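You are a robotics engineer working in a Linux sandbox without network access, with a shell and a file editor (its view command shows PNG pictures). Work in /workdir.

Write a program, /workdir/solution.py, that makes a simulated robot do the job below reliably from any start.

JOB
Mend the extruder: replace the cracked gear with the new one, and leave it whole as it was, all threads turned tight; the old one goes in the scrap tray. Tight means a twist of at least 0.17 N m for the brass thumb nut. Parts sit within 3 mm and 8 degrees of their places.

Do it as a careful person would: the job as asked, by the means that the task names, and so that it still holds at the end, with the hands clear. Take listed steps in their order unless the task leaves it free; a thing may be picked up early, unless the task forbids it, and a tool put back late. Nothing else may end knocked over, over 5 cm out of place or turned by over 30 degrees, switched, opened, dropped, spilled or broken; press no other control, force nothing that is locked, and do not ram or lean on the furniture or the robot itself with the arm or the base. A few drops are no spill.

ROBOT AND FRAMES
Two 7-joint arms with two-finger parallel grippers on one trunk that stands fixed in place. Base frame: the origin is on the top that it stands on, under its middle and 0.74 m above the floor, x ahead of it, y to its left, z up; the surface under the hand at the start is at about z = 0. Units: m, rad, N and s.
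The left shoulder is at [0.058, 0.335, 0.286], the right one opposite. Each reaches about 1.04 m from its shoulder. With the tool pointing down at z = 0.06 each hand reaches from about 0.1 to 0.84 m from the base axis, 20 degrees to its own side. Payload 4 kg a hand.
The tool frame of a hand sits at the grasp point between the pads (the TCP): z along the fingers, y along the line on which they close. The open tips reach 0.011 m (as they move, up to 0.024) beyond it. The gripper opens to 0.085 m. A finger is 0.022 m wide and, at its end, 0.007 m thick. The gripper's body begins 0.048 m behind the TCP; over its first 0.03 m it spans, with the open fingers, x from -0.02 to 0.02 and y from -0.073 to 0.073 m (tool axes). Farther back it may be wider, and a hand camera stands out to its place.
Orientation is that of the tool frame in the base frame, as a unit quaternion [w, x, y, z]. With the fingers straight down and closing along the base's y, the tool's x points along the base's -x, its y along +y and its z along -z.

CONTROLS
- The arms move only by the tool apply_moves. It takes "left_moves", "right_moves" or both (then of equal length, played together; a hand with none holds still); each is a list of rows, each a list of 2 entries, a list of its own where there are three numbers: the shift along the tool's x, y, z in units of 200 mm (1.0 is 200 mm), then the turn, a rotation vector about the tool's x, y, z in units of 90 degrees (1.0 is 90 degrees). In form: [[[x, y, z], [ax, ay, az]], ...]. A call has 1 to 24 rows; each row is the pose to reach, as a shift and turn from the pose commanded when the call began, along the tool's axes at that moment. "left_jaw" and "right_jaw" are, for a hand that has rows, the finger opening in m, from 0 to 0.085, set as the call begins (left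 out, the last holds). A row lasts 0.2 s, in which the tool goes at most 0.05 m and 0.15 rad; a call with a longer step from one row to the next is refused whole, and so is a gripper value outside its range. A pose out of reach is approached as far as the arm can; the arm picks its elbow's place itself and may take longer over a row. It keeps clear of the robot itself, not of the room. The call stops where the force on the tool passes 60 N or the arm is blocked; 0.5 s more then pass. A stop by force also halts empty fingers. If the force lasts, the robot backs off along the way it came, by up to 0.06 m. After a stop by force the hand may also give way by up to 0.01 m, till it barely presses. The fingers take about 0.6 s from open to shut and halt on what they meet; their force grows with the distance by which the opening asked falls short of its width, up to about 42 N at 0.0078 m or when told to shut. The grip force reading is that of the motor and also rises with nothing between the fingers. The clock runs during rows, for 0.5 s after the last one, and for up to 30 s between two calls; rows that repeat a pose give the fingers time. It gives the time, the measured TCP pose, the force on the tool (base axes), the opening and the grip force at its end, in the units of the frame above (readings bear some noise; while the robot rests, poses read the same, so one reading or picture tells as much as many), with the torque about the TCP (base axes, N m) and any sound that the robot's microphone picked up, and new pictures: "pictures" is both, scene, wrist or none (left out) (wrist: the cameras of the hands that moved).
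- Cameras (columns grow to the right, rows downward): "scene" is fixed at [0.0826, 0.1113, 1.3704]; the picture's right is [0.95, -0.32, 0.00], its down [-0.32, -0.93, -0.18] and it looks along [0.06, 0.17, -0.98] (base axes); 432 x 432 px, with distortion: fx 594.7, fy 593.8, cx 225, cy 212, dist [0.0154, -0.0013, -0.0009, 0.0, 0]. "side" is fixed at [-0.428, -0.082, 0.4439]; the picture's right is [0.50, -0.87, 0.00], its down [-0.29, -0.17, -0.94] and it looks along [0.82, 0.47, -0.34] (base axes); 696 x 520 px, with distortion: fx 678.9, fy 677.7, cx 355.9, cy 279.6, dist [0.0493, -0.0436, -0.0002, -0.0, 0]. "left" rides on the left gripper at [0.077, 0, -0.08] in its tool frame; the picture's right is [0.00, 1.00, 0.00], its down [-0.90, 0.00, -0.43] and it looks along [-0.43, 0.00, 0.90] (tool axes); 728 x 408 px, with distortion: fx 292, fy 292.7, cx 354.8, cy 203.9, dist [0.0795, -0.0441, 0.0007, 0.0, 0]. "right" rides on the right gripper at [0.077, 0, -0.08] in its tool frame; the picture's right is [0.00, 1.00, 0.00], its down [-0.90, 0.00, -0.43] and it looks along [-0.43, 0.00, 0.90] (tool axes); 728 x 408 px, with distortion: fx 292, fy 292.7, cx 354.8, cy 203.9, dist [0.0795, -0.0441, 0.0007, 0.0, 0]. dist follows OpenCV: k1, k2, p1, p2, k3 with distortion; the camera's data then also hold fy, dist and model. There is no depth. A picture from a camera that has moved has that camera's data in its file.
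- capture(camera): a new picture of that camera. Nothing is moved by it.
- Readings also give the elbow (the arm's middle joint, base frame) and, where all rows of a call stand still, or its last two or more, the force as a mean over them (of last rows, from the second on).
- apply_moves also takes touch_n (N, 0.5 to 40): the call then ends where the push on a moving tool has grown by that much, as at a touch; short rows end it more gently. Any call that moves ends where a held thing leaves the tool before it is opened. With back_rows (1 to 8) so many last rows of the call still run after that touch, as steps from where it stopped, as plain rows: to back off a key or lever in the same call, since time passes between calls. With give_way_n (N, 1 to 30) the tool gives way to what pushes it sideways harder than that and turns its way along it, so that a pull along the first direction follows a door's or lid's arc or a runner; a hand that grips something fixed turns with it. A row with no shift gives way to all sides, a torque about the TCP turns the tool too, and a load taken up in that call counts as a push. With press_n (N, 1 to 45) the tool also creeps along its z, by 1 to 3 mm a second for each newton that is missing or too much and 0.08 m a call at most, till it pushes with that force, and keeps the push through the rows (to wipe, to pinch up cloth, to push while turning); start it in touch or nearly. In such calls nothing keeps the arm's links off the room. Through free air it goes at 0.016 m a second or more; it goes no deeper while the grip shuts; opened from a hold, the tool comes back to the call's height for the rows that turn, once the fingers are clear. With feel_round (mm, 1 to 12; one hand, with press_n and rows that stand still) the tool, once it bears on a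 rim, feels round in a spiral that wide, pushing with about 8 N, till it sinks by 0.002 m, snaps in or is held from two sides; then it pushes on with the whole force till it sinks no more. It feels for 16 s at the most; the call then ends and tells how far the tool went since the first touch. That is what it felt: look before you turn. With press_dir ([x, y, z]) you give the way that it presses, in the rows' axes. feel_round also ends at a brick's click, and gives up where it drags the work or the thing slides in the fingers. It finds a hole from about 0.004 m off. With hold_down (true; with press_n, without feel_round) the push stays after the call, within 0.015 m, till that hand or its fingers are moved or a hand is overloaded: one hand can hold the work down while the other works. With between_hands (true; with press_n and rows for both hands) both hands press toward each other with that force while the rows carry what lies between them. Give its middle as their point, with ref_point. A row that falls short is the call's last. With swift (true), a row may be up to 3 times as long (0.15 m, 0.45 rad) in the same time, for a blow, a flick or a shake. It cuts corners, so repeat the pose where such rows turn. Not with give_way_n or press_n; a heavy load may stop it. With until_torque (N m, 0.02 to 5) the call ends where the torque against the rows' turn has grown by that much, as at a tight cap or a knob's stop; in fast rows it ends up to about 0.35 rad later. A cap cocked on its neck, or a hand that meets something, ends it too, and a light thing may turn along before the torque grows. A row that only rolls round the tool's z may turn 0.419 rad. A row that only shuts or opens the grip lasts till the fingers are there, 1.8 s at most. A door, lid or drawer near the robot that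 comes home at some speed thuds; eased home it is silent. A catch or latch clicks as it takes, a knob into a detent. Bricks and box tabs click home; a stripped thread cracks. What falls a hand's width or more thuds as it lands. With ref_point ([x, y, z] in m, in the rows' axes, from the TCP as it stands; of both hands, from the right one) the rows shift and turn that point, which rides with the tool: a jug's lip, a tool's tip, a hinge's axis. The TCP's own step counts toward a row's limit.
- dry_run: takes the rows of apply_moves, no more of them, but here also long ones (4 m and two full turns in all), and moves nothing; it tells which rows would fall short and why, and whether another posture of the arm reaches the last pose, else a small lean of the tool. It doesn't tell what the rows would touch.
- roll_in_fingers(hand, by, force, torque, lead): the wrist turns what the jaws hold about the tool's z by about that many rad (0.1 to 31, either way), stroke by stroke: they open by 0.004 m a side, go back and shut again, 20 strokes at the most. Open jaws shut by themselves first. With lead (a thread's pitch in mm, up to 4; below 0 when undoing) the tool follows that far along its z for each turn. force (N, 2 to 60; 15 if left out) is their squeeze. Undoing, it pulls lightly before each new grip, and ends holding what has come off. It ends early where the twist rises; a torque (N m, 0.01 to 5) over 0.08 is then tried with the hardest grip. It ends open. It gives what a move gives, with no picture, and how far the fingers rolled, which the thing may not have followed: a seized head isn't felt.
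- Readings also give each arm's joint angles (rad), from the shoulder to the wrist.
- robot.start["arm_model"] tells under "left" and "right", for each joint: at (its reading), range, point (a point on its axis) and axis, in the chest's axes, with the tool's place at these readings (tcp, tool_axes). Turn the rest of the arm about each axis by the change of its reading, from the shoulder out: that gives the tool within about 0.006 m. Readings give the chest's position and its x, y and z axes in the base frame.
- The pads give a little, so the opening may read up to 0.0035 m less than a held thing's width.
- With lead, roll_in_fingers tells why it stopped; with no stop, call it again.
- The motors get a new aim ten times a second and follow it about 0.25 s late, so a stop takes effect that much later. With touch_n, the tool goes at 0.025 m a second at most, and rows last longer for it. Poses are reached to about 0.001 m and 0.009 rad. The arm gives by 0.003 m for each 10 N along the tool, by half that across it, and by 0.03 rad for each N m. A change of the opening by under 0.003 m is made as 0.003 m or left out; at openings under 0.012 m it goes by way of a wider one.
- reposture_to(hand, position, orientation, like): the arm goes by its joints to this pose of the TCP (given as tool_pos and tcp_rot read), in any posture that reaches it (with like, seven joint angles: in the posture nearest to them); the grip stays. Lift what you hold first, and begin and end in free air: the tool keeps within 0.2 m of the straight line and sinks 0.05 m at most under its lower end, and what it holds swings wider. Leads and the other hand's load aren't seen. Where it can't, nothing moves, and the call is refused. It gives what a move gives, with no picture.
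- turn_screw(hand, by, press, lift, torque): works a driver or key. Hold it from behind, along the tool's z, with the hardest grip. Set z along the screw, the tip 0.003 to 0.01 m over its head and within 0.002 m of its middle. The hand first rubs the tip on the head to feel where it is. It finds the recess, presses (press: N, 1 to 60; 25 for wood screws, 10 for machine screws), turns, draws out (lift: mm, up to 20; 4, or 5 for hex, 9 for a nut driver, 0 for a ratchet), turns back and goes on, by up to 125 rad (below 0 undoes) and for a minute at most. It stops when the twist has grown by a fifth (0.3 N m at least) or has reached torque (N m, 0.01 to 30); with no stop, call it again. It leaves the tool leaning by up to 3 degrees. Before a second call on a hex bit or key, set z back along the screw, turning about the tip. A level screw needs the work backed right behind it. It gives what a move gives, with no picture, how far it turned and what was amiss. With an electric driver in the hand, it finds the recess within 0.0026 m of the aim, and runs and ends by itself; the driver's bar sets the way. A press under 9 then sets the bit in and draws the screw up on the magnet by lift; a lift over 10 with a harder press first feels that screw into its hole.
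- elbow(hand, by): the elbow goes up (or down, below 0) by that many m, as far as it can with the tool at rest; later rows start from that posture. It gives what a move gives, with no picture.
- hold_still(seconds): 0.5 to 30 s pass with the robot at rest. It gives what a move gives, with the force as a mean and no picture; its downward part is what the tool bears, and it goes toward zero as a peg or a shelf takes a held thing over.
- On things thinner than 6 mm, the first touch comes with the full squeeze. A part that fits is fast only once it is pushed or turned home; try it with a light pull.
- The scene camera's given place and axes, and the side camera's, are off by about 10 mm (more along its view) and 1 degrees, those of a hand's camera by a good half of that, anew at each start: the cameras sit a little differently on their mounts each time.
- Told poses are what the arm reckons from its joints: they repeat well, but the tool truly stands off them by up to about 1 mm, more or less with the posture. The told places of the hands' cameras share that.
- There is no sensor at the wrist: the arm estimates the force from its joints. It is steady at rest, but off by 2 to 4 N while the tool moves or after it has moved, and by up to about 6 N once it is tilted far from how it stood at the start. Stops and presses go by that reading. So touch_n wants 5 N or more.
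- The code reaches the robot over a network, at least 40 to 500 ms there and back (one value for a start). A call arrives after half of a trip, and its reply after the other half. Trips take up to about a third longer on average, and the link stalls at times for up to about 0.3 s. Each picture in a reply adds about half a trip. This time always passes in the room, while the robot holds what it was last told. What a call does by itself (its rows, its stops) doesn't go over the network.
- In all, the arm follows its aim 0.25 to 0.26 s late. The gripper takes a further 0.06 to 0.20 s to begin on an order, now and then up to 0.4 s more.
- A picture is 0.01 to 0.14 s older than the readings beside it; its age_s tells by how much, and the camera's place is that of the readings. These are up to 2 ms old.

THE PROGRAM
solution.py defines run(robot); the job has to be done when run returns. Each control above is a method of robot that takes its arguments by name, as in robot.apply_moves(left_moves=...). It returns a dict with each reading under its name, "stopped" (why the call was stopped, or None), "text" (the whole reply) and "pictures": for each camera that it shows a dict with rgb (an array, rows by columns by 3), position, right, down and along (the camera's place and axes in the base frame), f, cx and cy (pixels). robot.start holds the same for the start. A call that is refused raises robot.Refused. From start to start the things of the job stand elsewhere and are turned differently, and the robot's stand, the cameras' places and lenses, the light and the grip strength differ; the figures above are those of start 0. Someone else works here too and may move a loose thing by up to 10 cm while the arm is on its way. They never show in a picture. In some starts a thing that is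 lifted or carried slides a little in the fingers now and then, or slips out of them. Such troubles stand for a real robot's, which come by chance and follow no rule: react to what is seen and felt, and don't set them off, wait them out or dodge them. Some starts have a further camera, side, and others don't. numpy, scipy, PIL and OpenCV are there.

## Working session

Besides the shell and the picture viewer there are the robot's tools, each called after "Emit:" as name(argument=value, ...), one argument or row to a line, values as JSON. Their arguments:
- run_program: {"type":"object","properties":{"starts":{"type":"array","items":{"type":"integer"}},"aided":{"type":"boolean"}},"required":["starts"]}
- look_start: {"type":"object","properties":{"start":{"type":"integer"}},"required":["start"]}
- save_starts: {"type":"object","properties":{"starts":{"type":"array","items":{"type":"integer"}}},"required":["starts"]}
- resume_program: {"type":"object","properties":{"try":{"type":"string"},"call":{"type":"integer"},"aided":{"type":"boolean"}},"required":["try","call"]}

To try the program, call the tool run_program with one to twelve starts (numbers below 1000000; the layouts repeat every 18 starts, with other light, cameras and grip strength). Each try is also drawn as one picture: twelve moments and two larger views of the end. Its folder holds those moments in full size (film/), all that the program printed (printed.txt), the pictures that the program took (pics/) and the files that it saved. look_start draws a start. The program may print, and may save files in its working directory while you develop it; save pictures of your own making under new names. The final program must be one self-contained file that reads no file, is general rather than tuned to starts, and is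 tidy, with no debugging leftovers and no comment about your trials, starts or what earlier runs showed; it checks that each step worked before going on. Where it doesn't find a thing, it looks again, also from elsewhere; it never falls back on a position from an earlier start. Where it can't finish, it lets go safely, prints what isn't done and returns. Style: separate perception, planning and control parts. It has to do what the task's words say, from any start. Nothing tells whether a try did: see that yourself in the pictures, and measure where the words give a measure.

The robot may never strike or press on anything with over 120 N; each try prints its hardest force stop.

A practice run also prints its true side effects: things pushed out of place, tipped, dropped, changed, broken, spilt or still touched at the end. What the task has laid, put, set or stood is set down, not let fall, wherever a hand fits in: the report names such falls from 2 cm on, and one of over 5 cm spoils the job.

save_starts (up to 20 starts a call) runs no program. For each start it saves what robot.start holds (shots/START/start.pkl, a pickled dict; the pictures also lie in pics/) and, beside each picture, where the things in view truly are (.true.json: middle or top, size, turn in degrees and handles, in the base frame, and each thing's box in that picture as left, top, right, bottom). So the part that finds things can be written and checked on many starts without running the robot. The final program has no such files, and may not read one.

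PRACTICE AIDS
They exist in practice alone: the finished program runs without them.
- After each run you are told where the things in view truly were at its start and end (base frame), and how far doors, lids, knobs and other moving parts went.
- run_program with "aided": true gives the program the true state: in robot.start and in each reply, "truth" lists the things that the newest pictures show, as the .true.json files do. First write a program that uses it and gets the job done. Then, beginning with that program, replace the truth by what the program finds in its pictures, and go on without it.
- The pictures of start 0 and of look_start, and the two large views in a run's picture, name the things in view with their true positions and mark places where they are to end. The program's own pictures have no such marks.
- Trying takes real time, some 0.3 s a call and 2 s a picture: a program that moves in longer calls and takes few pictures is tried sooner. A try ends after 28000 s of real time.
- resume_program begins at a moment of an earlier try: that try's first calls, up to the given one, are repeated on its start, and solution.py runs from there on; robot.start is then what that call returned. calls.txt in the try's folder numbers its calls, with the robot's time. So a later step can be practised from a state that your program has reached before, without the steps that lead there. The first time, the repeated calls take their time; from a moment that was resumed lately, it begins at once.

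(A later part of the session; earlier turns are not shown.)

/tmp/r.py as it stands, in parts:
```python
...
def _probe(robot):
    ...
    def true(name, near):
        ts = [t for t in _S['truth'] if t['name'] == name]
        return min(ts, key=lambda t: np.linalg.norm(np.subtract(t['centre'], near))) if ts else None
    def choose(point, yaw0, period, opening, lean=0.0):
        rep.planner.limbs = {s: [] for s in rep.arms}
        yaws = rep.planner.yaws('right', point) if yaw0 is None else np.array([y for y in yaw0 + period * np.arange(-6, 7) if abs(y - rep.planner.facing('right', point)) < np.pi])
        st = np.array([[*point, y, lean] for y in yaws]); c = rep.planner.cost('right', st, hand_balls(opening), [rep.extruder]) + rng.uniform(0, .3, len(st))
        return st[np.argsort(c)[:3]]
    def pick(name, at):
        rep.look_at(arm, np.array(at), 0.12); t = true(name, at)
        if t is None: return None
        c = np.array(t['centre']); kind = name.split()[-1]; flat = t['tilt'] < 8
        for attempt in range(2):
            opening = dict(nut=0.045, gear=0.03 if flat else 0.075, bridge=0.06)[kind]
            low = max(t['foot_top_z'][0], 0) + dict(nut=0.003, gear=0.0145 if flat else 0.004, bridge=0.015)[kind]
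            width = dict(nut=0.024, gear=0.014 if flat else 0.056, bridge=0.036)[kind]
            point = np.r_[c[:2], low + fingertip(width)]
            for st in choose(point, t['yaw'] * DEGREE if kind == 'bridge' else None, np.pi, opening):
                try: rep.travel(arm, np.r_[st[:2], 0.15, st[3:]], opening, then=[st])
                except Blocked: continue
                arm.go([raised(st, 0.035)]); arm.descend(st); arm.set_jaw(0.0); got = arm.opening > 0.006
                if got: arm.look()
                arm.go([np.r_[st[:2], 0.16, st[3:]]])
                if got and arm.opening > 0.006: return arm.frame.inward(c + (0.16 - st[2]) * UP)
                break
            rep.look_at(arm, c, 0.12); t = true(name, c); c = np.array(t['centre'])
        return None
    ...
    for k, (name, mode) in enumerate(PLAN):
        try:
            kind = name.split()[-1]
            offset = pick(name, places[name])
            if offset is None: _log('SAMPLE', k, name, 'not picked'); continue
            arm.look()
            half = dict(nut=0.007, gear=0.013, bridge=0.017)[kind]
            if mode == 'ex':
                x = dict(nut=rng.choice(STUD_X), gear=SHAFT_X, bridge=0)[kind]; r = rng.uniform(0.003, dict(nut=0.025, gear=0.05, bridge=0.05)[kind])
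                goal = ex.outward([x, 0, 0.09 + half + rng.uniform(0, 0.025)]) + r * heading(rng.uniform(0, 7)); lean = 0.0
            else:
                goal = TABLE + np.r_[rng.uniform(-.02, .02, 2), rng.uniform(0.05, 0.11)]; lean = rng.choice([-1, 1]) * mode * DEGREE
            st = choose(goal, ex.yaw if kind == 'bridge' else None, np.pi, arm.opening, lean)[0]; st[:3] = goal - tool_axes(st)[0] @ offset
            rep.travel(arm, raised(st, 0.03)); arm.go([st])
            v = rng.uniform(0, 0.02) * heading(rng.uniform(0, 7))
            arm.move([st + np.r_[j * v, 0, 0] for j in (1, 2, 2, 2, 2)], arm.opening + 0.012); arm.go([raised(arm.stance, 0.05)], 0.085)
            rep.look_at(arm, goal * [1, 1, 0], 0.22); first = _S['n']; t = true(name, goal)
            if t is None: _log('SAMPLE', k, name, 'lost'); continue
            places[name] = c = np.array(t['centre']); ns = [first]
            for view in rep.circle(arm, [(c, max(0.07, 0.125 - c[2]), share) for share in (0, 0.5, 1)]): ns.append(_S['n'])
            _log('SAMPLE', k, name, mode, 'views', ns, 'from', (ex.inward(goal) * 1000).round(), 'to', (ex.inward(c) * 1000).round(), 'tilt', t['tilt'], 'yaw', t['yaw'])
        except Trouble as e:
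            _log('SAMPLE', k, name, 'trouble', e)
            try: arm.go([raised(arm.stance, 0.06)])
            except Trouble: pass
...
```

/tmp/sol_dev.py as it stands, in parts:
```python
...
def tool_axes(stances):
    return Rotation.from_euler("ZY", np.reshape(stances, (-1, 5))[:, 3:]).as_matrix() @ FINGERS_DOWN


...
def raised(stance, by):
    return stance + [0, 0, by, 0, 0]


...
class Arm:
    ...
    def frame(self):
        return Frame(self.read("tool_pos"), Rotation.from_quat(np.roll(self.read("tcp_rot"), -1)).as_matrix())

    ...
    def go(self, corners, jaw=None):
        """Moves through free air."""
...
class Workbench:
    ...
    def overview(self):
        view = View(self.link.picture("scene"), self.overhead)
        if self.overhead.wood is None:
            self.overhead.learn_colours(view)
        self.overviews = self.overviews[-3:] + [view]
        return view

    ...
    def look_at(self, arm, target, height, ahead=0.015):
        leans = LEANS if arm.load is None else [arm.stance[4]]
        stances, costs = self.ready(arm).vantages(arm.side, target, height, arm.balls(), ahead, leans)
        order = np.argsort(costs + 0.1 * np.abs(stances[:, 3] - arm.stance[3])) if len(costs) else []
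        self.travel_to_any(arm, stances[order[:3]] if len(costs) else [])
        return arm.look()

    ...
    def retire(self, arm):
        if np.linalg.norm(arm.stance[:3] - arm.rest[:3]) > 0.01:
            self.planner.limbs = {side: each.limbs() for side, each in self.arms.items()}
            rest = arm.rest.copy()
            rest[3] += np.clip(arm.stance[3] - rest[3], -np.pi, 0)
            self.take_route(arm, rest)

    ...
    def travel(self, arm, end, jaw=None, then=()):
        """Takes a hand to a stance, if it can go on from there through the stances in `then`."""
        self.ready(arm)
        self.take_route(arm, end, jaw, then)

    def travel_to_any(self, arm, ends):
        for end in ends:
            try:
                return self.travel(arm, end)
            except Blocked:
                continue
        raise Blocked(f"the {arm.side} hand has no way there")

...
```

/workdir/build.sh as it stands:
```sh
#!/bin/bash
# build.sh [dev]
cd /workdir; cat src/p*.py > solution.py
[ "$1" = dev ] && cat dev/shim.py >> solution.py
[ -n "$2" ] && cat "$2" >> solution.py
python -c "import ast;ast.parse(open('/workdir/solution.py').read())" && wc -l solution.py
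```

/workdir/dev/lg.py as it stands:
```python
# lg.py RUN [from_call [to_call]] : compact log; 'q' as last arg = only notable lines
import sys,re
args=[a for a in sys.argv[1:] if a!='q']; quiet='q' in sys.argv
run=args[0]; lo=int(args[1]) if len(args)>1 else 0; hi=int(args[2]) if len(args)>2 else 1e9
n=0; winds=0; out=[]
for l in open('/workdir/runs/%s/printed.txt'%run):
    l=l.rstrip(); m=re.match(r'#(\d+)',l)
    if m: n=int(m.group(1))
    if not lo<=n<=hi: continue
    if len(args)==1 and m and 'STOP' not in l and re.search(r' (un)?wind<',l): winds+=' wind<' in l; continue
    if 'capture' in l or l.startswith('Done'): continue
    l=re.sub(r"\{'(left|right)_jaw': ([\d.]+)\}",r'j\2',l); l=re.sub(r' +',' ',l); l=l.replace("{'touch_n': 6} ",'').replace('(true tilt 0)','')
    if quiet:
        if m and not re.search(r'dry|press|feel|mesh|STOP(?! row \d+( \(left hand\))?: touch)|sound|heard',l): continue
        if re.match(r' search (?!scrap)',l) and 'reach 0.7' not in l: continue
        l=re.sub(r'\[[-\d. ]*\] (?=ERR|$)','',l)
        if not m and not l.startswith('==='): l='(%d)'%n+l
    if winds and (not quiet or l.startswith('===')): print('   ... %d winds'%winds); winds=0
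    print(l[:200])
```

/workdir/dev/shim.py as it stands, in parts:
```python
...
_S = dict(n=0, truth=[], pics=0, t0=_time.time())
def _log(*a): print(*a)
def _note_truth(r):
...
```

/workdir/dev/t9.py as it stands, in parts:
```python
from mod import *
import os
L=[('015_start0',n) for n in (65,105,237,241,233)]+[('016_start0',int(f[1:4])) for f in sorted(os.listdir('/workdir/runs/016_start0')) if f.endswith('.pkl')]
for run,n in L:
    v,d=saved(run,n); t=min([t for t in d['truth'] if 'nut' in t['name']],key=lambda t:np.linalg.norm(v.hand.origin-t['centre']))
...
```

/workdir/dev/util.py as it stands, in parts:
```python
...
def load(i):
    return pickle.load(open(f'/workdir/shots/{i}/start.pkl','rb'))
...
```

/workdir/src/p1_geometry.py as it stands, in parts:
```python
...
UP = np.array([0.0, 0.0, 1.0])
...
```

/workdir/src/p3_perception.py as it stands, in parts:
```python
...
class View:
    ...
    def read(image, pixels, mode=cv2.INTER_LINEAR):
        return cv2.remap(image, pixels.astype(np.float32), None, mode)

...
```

Emit:
resume_program(
  try="018_start12",
  call=77,
  aided=true,
)

```text
start 12: the program ran to its end; ended at 367 s after 208 calls; force stops 1, the hardest at 68 N; side effects: none; picture: runs/022_start12/film.png
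truly, at the start (base frame, m): gear middle [0.321, 0.417, 0.013], turned 56.0 degrees; idler bridge middle [0.085, 0.183, 0.055], turned -136.0 degrees; brass thumb nut middle [0.125, 0.222, 0.078], turned -136.0 degrees; brass thumb nut middle [0.044, 0.145, 0.078], turned -136.0 degrees; cracked gear middle [0.079, 0.178, 0.052], turned -136.0 degrees; tray top [0.4, 0.537, 0.004], turned -117.0 degrees; leaflet middle [0.403, 0.181, 0.133], turned -133.0 degrees; scrap tray middle [0.4, 0.537, 0.015], turned -117.0 degrees
truly, at the end (base frame, m): gear middle [0.321, 0.417, 0.013], turned 56.0 degrees; idler bridge middle [0.085, 0.183, 0.055], turned -136.0 degrees; brass thumb nut middle [-0.049, 0.085, 0.007], turned 42.0 degrees; brass thumb nut middle [0.044, 0.145, 0.079], turned -133.0 degrees; cracked gear middle [0.079, 0.178, 0.052], turned -136.0 degrees; tray top [0.4, 0.537, 0.004], turned -117.0 degrees; leaflet middle [0.403, 0.181, 0.133], turned -133.0 degrees
right_jaw': 0.045} p[0.0444 0.1449 0.1494] y-28.4 l0.2 o0.0446 g0 F[-0.8, -0.3, -0.3] q7 -2.13  
#191 t346.2 r go<pick<_probe n1  p[0.044  0.1452 0.1348] y-27.9 l-0.1 o0.0446 g0 F[0.1, -0.2, -0.4] q7 -2.14  
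#192 t348.4 r descend<pick<_probe n8 {'touch_n': 6} p[0.0441 0.1454 0.099 ] y-27.9 l-0.2 o0.0446 g0 F[0.7, -1.7, 0.1] q7 -2.14  
#193 t349.8 r set_jaw<pick<_probe n1 {'right_jaw': 0.0} p[0.0438 0.1451 0.0988] y-27.8 l-0.1 o0.0238 g45 F[-0.7, -2.4, 0.8] q7 -2.13  
#194 capture right look<pick<_probe
#195 t351.0 r go<pick<_probe n2  p[0.0444 0.1455 0.1602] y-28.4 l0.2 o0.0000 g37 F[-0.3, -1.5, 0.0] q7 -2.13 STOP row 2: the held thing left the tool 
   TROUBLE Blocked the right hand was held up (stopped in row 2 (right hand): the held thing left the tool; the commanded pose is now the measured one)
SAMPLE 14 brass thumb nut trouble the right hand was held up (stopped in row 2 (right hand): the held thing left the tool; the commanded pose is now the measured one)
#196 t352.0 r go<_probe n2  p[0.0442 0.1453 0.2206] y-28.4 l0.1 o0.0000 g36 F[-0.8, -0.9, 0.1] q7 -2.13  
#198 t353.1 r go<travel<travel_to_any n1  p[0.0303 0.1527 0.1982] y-27.9 l0.1 o0.0000 g36 F[-0.1, -2.4, 1.1] q7 -2.15  
#199 capture right look<look_at<pick
#201 t357.0 r go<travel<pick n14 {'right_jaw': 0.045} p[0.0381 0.1476 0.1721] y80.8 l0.3 o0.0446 g0 F[-0.5, -1.0, 0.5] q7 -0.49  
#202 t360.2 r go<travel<pick n13 {'right_jaw': 0.045} p[0.0448 0.1455 0.15  ] y-178.2 l-0.3 o0.0446 g0 F[-0.4, -0.9, 1.2] q7 0.98  
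#203 t361.0 r go<pick<_probe n1  p[0.0425 0.1448 0.1345] y-178.3 l-0.1 o0.0446 g0 F[-0.1, -0.9, 1.4] q7 0.96  
#204 t363.3 r descend<pick<_probe n8 {'touch_n': 6} p[0.0444 0.1448 0.0994] y-177.9 l0.2 o0.0446 g0 F[0.4, -1.2, 0.3] q7 0.93  
#205 t364.6 r set_jaw<pick<_probe n1 {'right_jaw': 0.0} p[0.0454 0.1442 0.1   ] y-177.9 l0.3 o0.0238 g45 F[1.8, -3.3, 2.4] q7 0.93  
#206 capture right look<pick<_probe
#207 t365.8 r go<pick<_probe n2  p[0.044  0.1457 0.1597] y-177.9 l0.0 o0.0000 g34 F[-0.6, -0.9, -0.6] q7 1.00 STOP row 2: the held thing left the tool 
   TROUBLE Blocked the right hand was held up (stopped in row 2 (right hand): the held thing left the tool; the commanded pose is now the measured one)
SAMPLE 15 brass thumb nut trouble the right hand was held up (stopped in row 2 (right hand): the held thing left the tool; the commanded pose is now the measured one)
#208 t366.8 r go<_probe n2  p[0.0435 0.1452 0.2205] y-177.9 l-0.1 o0.0000 g33 F[0.0, -2.1, -0.7] q7 1.06  
real 404 s
```

```bash
cd /workdir && grep SAMPLE runs/022_start12/printed.txt | cut -c1-170 | head -6; grep -n "60 N\|force on the tool passed\|passed" runs/022_start12/printed.txt | cut -c1-250; python dev/lg.py 022_start12 0 75 | cut -c1-140 | grep -v travel_to_any
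```

```text
SAMPLE 0 brass thumb nut trouble the right hand has no way there
SAMPLE 1 brass thumb nut ex views [41, 44, 47, 50] from [ 77.  -2. 106.] to [57. -1. 78.] tilt 0 yaw -136.0
SAMPLE 2 brass thumb nut trouble the right hand was held up (stopped in row 2 (right hand): the held thing left the tool; the commanded pose is now the measured one)
SAMPLE 3 brass thumb nut trouble the right hand was held up (stopped in row 2 (right hand): the held thing left the tool; the commanded pose is now the measured one)
SAMPLE 4 brass thumb nut trouble the right hand was held up (stopped in row 2 (right hand): the held thing left the tool; the commanded pose is now the measured one)
SAMPLE 5 brass thumb nut trouble the right hand was held up (stopped in row 2 (right hand): the held thing left the tool; the commanded pose is now the measured one)
174:#184 t341.8 r go<pick<_probe n2  p[0.0456 0.1444 0.1061] y-28.0 l-0.2 o0.0238 g45 F[-0.1, 0.5, -2.5] q7 -2.14 STOP row 2: the force on the tool passed its limit at 68 N (the readings are from after the stop) 
175:   TROUBLE Blocked the right hand was held up (stopped in row 2 (right hand): the force on the tool passed its limit at 68 N (the readings are from after the stop); the commanded pose is now the measured one)
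176:SAMPLE 13 brass thumb nut trouble the right hand was held up (stopped in row 2 (right hand): the force on the tool passed its limit at 68 N (the readings are from after the stop); the commanded pose is now the measured one)
#5 t157.1 r go<travel<pick n1 j0.045 p[0.2045 0.2646 0.1505] y31.6 l-0.1 o0.0446 g0 F[0.2, -1.7, -0.3] q7 -1.00
#6 t158.3 r go<pick<_probe n3 p[0.2038 0.2631 0.0619] y31.6 l-0.3 o0.0446 g0 F[0.5, -0.8, 0.5] q7 -1.05
#7 t160.3 r descend<pick<_probe n7 p[0.2036 0.2639 0.0273] y31.3 l0.3 o0.0446 g0 F[0.1, -0.6, 1.8] q7 -1.06
#8 t162.2 r set_jaw<pick<_probe n1 j0.0 p[0.2036 0.2639 0.0273] y31.3 l0.3 o0.0238 g45 F[0.0, -0.5, 1.9] q7 -1.06
#10 t163.9 r go<pick<_probe n4 p[0.2042 0.2635 0.1598] y31.3 l0.1 o0.0238 g44 F[0.5, -1.7, -1.2] q7 -1.00
#12 dry travel<_probe | right hand would fall short: row 8 (row 8: the arm would meet the other arm; short by 0.005 m and 0.105 rad; no clea
 TROUBLE Blocked the right hand has no way there
SAMPLE 0 brass thumb nut trouble the right hand has no way there
#13 t165.4 r go<_probe n2 p[0.2041 0.2636 0.2201] y31.3 l0.1 o0.0238 g45 F[-0.2, -0.5, -0.9] q7 -0.98
#18 t168.8 r go<travel<pick n4 j0.045 p[0.1929 0.2579 0.1498] y1.8 l-0.1 o0.0446 g0 F[0.1, -2.6, -0.3] q7 -1.49
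#19 t169.7 r go<pick<_probe n1 p[0.1929 0.2568 0.1552] y2.5 l-0.5 o0.0443 g0 F[0.9, -1.6, -0.9] q7 -1.48
#20 t171.7 r descend<pick<_probe n7 p[0.1928 0.2566 0.1201] y2.2 l0.3 o0.0443 g0 F[0.3, -0.8, 1.6] q7 -1.50
#21 t173.4 r set_jaw<pick<_probe n1 j0.0 p[0.1931 0.2569 0.1202] y2.2 l0.3 o0.0000 g34 F[0.3, -1.4, 1.3] q7 -1.50
#22 t174.3 r go<pick<_probe n1 p[0.1926 0.2564 0.1601] y2.2 l-0.0 o0.0000 g35 F[-0.3, -1.3, 1.0] q7 -1.49
#27 t177.5 r go<travel<pick n4 j0.045 p[0.1935 0.2561 0.15 ] y32.2 l0.1 o0.0457 g0 F[0.4, -0.2, 0.6] q7 -1.01
#28 t178.8 r go<pick<_probe n3 p[0.1943 0.2561 0.0627] y32.3 l0.1 o0.0457 g0 F[-0.7, -1.5, 1.0] q7 -1.05
#29 t181.0 r descend<pick<_probe n8 p[0.1943 0.256 0.0266] y32.3 l-0.2 o0.0457 g0 F[-0.3, -0.8, 1.3] q7 -1.06
#30 t182.7 r set_jaw<pick<_probe n1 j0.0 p[0.1945 0.2563 0.0267] y32.3 l-0.2 o0.0241 g45 F[0.2, -1.6, 0.6] q7 -1.06
#32 t184.3 r go<pick<_probe n4 p[0.1931 0.2551 0.1611] y32.3 l0.1 o0.0241 g45 F[0.2, 0.0, -0.2] q7 -1.01
#35 t187.0 r go<travel<_probe n8 p[0.0266 0.1334 0.1562] y-26.5 l-0.1 o0.0238 g45 F[0.1, -1.5, -0.9] q7 -2.24
#36 t187.8 r go<_probe n1 p[0.0284 0.1322 0.1266] y-25.9 l0.2 o0.0238 g44 F[-0.1, -1.5, -0.3] q7 -2.24
#37 t189.5 r _probe n5 j0.0358 p[0.0519 0.103 0.1269] y-26.2 l0.1 o0.0356 g0 F[-0.3, -0.6, 0.1] q7 -2.21
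#38 t191.0 r go<_probe n2 j0.085 p[0.0524 0.103 0.1776] y-26.4 l-0.2 o0.0853 g0 F[-1.9, -1.2, -0.6] q7 -2.18
SAMPLE 1 brass thumb nut ex views [41, 44, 47, 50] from [ 77. -2. 106.] to [57. -1. 78.] tilt 0 yaw -136.0
#55 t206.1 r go<travel<pick n12 j0.045 p[0.0507 0.1453 0.1731] y87.9 l0.2 o0.0454 g0 F[0.5, -1.1, 1.4] q7 -0.49
#56 t209.0 r go<travel<pick n11 j0.045 p[0.0436 0.1451 0.15 ] y1.8 l0.3 o0.0454 g0 F[1.0, -0.9, 0.3] q7 -1.79
#57 t209.8 r go<pick<_probe n1 p[0.045 0.1445 0.1331] y1.9 l0.0 o0.0454 g0 F[-0.1, -1.7, 1.0] q7 -1.80
#58 t211.8 r descend<pick<_probe n7 p[0.0437 0.1456 0.0986] y2.1 l-0.3 o0.0454 g0 F[-0.3, -1.8, 1.4] q7 -1.83
#59 t213.2 r set_jaw<pick<_probe n1 j0.0 p[0.0436 0.1442 0.0986] y1.9 l-0.3 o0.0241 g45 F[-0.4, -4.6, 0.5] q7 -1.83
#61 t214.4 r go<pick<_probe n2 p[0.0445 0.1461 0.1597] y2.2 l0.1 o0.0000 g34 F[0.2, -1.2, 0.8] q7 -1.78 STOP row 2: the held thing left the 
 TROUBLE Blocked the right hand was held up (stopped in row 2 (right hand): the held thing left the tool; the commanded pose is now the meas
SAMPLE 2 brass thumb nut trouble the right hand was held up (stopped in row 2 (right hand): the held thing left the tool; the commanded pose
#62 t215.5 r go<_probe n2 p[0.0448 0.1461 0.22 ] y2.2 l0.1 o0.0000 g33 F[1.5, -1.2, -0.9] q7 -1.75
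#67 t221.8 r go<travel<pick n21 j0.045 p[0.0433 0.1452 0.1496] y166.8 l-0.2 o0.0457 g0 F[0.0, -1.1, 0.7] q7 0.65
#68 t222.7 r go<pick<_probe n1 p[0.0435 0.1451 0.1344] y166.7 l0.2 o0.0457 g0 F[1.2, -1.0, 0.4] q7 0.62
#69 t224.7 r descend<pick<_probe n7 p[0.0443 0.1446 0.0994] y167.1 l-0.4 o0.0457 g0 F[0.2, -1.7, 1.0] q7 0.59
#70 t226.0 r set_jaw<pick<_probe n1 j0.0 p[0.0442 0.1443 0.0996] y167.1 l-0.3 o0.0245 g45 F[0.0, -4.2, 2.7] q7 0.59
#72 t227.2 r go<pick<_probe n2 p[0.0443 0.1462 0.1603] y167.1 l0.1 o0.0000 g33 F[0.6, -1.1, -1.3] q7 0.66 STOP row 2: the held thing left th
 TROUBLE Blocked the right hand was held up (stopped in row 2 (right hand): the held thing left the tool; the commanded pose is now the meas
SAMPLE 3 brass thumb nut trouble the right hand was held up (stopped in row 2 (right hand): the held thing left the tool; the commanded pose
#73 t228.4 r go<_probe n2 p[0.044 0.146 0.2207] y167.1 l0.0 o0.0000 g33 F[-0.3, -1.6, 0.2] q7 0.73
```

```bash
cd /workdir && python - <<'EOF'
p='dev/shim.py'; s=open(p).read()
s=s.replace("def _log(*a): print(*a)","""import builtins as _bi
_LOG = open('log.txt', 'w', buffering=1)
def _log(*a):
    _bi.print(*a, file=_LOG)
    if str(a[0]).strip().split(' ')[0] in ('TROUBLE', 'SAMPLE', 'real', 'INJECT', 'REFUSED', 'VERDICT') and 'no way there' not in str(a): _bi.print(('(%d) ' % _S['n'] + ' '.join(map(str, a)).strip())[:150])
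def print(*a):
    _bi.print(*a, file=_LOG)
    if not str(a[0]).startswith('Done'): _bi.print(*a)""")
open(p,'w').write(s)
p='dev/lg.py'; s=open(p).read()
s=s.replace("for l in open('/workdir/runs/%s/printed.txt'%run):","import os\nf='/workdir/runs/%s/log.txt'%run\nfor l in open(f if os.path.exists(f) else f.replace('log.txt','printed.txt')):")
open(p,'w').write(s)
p='dev/drop.py'; s=open(p).read()
s=s.replace("if t['name'] == name]","if t['name'] == name and all(np.linalg.norm(np.subtract(t['centre'], o)) > 0.004 for o in OTHERS(rep))]")
s=s.replace("""            st = choose(goal, ex.yaw if kind == 'bridge' else None, np.pi, arm.opening, lean)[0]; st[:3] = goal - tool_axes(st)[0] @ offset
            rep.travel(arm, raised(st, 0.03)); arm.go([st])
""","""            sts = choose(goal, ex.yaw if kind == 'bridge' else None, np.pi, arm.opening, lean); sts[:, :3] = goal - tool_axes(sts) @ offset
            rep.travel_to_any(arm, raised(sts, 0.03)); st = raised(arm.stance, -0.03); arm.go([st])
""")
s=s.replace("""            if t is None: _log('SAMPLE', k, name, 'lost'); continue
""","""            if t is None:
                rep.retire(arm); rep.overview(); t = true(name, goal)
                if t is None: _log('SAMPLE', k, name, 'lost'); return
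                rep.look_at(arm, np.array(t['centre']) * [1, 1, 0] + [0.03, 0, 0], 0.22); first = _S['n']
""")
s=s.replace("rng.uniform(0, 0.02) * heading","rng.uniform(0, 0.012) * heading")
open(p,'w').write(s)
EOF
cat > dev/r1.py <<'EOF'
RESUME=('018_start12', 2); SEED=2
TABLE=np.array([0.17,0.08,0.0])
PLACES=lambda rep: {'brass thumb nut': rep.nuts[0].frame.origin}
OTHERS=lambda rep: [rep.nuts[1].frame.origin+0.007*UP]
N='brass thumb nut'
PLAN=[(N,m) for m in [0,35,20,35,'ex','ex',35,'ex','ex',20,'ex','ex',35,'ex','ex',0,'ex','ex']]
EOF
sed -i "s/nut=rng.choice(STUD_X)/nut=STUD_X[0]/" dev/drop.py; cat dev/r1.py dev/drop.py > /tmp/r.py; ./build.sh dev /tmp/r.py
```

```text
1961 solution.py
```

Emit:
resume_program(
  try="018_start12",
  call=77,
  aided=true,
)

```text
start 12: the program ran to its end; ended at 520 s after 387 calls; force stops 0; side effects: none; picture: runs/023_start12/film.png
truly, at the start (base frame, m): gear middle [0.321, 0.417, 0.013], turned 56.0 degrees; idler bridge middle [0.085, 0.183, 0.055], turned -136.0 degrees; brass thumb nut middle [0.125, 0.222, 0.078], turned -136.0 degrees; brass thumb nut middle [0.044, 0.145, 0.078], turned -136.0 degrees; cracked gear middle [0.079, 0.178, 0.052], turned -136.0 degrees; tray top [0.4, 0.537, 0.004], turned -117.0 degrees; leaflet middle [0.403, 0.181, 0.133], turned -133.0 degrees; scrap tray middle [0.4, 0.537, 0.015], turned -117.0 degrees
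truly, at the end (base frame, m): 
(29) SAMPLE 0 brass thumb nut 0 views [20, 23, 26, 29] from [ -1. 146.  92.] to [ -2. 144.  90.] tilt 1 yaw 148.0
(51) SAMPLE 1 brass thumb nut not picked
(72) SAMPLE 2 brass thumb nut not picked
(93) SAMPLE 3 brass thumb nut not picked
(114) SAMPLE 4 brass thumb nut not picked
(135) SAMPLE 5 brass thumb nut not picked
(156) SAMPLE 6 brass thumb nut not picked
(177) SAMPLE 7 brass thumb nut not picked
(198) SAMPLE 8 brass thumb nut not picked
(219) SAMPLE 9 brass thumb nut not picked
(240) SAMPLE 10 brass thumb nut not picked
(261) SAMPLE 11 brass thumb nut not picked
(282) SAMPLE 12 brass thumb nut not picked
(303) SAMPLE 13 brass thumb nut not picked
(324) SAMPLE 14 brass thumb nut not picked
(345) SAMPLE 15 brass thumb nut not picked
(366) SAMPLE 16 brass thumb nut not picked
(387) SAMPLE 17 brass thumb nut not picked
(387) real 376 s
```

```bash
cd /workdir && python dev/lg.py 023_start12 0 30 | cut -c1-140; python - <<'EOF'
import pickle,glob
for f in sorted(glob.glob('/workdir/runs/023_start12/v*.pkl'))[:10]:
    d=pickle.load(open(f,'rb')); print(f[-8:],[(t['name'],t.get('centre')) for t in d['truth']][:4])
EOF
```

```text
#2 t155.3 r go<travel<travel_to_any n1 p[0.1927 0.2575 0.1191] y31.1 l0.0 o0.0349 g0 F[-0.5, -0.8, 0.1] q7 -1.05
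#5 t157.2 r go<travel<pick n4 j0.045 p[0.2042 0.2647 0.1505] y1.5 l-0.0 o0.0446 g0 F[-0.7, -1.3, -0.3] q7 -1.47
#6 t158.4 r go<pick<_probe n3 p[0.2041 0.2634 0.0616] y1.6 l0.1 o0.0446 g0 F[0.3, -1.2, 1.1] q7 -1.50
#7 t160.5 r descend<pick<_probe n7 p[0.2041 0.2643 0.0278] y1.1 l-0.3 o0.0446 g0 F[0.4, -0.9, 2.1] q7 -1.52
#8 t162.4 r set_jaw<pick<_probe n1 j0.0 p[0.2043 0.264 0.028 ] y1.1 l-0.3 o0.0238 g44 F[0.0, -0.4, 1.3] q7 -1.52
#10 t164.0 r go<pick<_probe n4 p[0.2045 0.2631 0.1601] y1.5 l0.5 o0.0238 g45 F[-0.5, -1.2, -1.0] q7 -1.46
#13 t167.9 r go<travel<travel_to_any n14 p[0.1809 0.179 0.1418] y97.1 l0.2 o0.0238 g45 F[0.6, -0.6, -0.3] q7 -0.09
#14 t171.4 r go<travel<travel_to_any n14 p[0.1862 0.0797 0.1415] y-167.4 l-0.0 o0.0238 g45 F[-0.3, -0.4, 0.6] q7 1.29
#15 t172.2 r go<_probe n1 p[0.1858 0.0804 0.1114] y-167.4 l0.1 o0.0238 g45 F[-0.4, -1.2, -0.2] q7 1.25
#16 t173.8 r _probe n5 j0.0358 p[0.1946 0.0844 0.112 ] y-167.4 l0.1 o0.0356 g0 F[-0.6, -2.2, 0.4] q7 1.27
#17 t174.9 r go<_probe n2 j0.085 p[0.1951 0.0841 0.1623] y-167.3 l0.2 o0.0853 g0 F[0.7, -1.9, -0.5] q7 1.33
#19 t176.2 r go<travel<travel_to_any n2 p[0.182 0.0781 0.2202] y-167.3 l-0.1 o0.0853 g0 F[0.2, -1.9, -1.0] q7 1.38
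#22 t178.0 r go<travel<travel_to_any n3 p[0.1687 0.0816 0.1593] y178.2 l10.1 o0.0853 g0 F[0.2, -1.6, 0.3] q7 0.91
#25 t182.9 r go<travel<travel_to_any n19 p[0.1335 0.0811 0.1605] y72.8 l0.1 o0.0853 g0 F[-0.7, -0.7, 0.3] q7 -0.52
#28 t187.6 r go<travel<travel_to_any n18 p[0.1572 0.0372 0.1596] y-16.9 l-0.1 o0.0853 g0 F[-0.2, -1.2, 0.6] q7 -1.78
SAMPLE 0 brass thumb nut 0 views [20, 23, 26, 29] from [ -1. 146. 92.] to [ -2. 144. 90.] tilt 1 yaw 148.0
v003.pkl [('gear', [0.321, 0.417, 0.013]), ('idler bridge', [0.085, 0.183, 0.055]), ('brass thumb nut', [0.204, 0.264, 0.007]), ('brass thumb nut', [0.044, 0.145, 0.078])]
v009.pkl [('gear', [0.321, 0.417, 0.013]), ('idler bridge', [0.085, 0.183, 0.055]), ('brass thumb nut', [0.204, 0.264, 0.007]), ('brass thumb nut', [0.044, 0.145, 0.078])]
v011.pkl [('gear', [0.321, 0.417, 0.013]), ('idler bridge', [0.085, 0.183, 0.055]), ('brass thumb nut', [0.204, 0.263, 0.139]), ('brass thumb nut', [0.044, 0.145, 0.078])]
v020.pkl []
v023.pkl []
v026.pkl []
v029.pkl []
v032.pkl []
v042.pkl []
v051.pkl []
```

View /workdir/runs/023_start12/film.png

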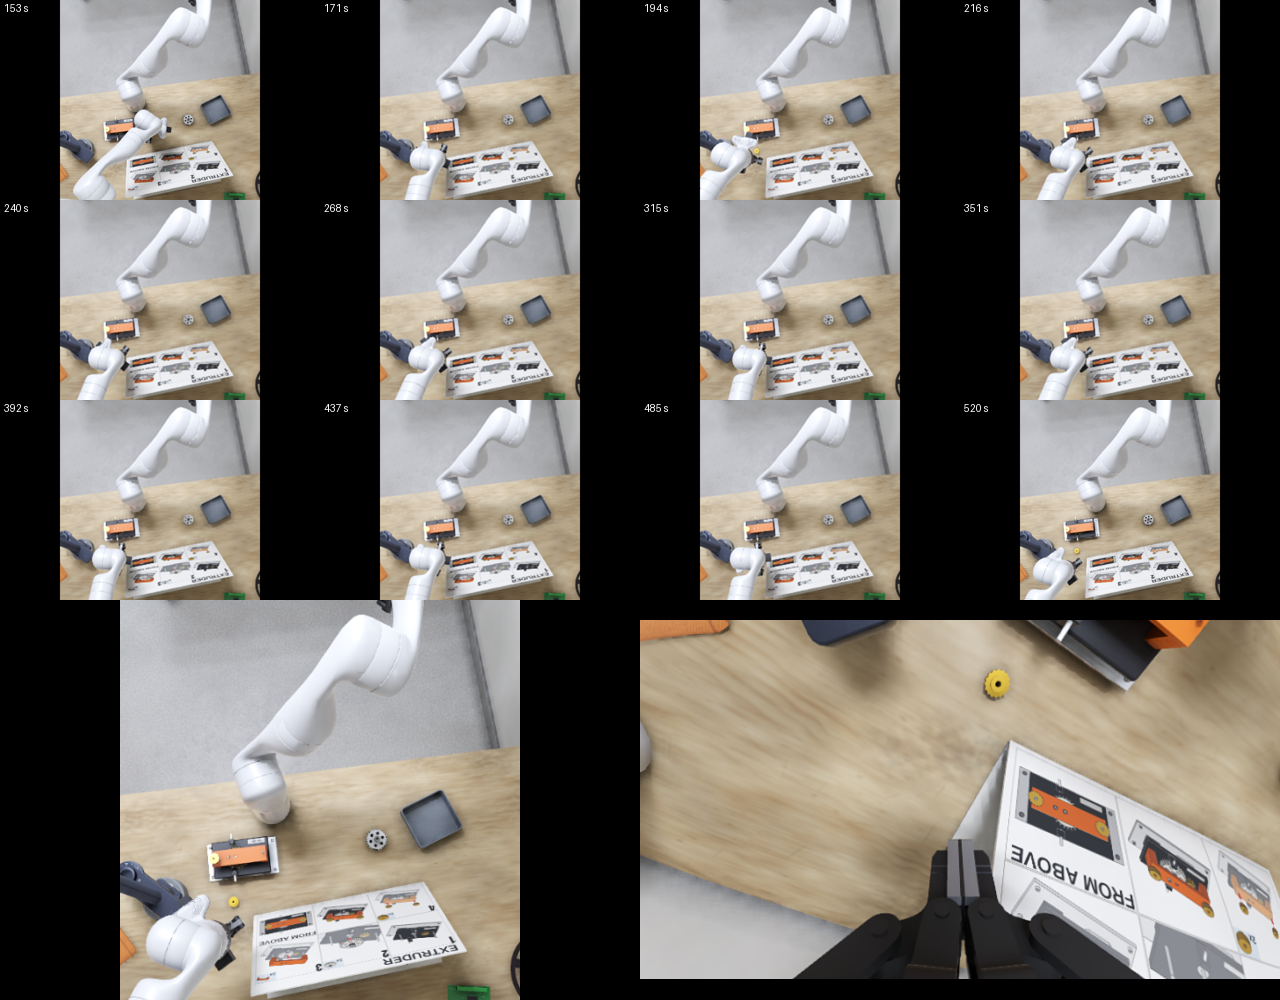

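```bash
cd /workdir && ls && wc -l src/*.py && cat build.sh
```

```text
build.sh
dev
pics
runs
shots
solution.py
src
start0
  128 src/p1_geometry.py
   90 src/p2_parts.py
  336 src/p3_perception.py
  336 src/p4_planning.py
  165 src/p5_arm.py
  697 src/p6_job.py
 1752 total
#!/bin/bash
# build.sh [dev]
cd /workdir; cat src/p*.py > solution.py
[ "$1" = dev ] && cat dev/shim.py >> solution.py
[ -n "$2" ] && cat "$2" >> solution.py
python -c "import ast;ast.parse(open('/workdir/solution.py').read())" && wc -l solution.py
```

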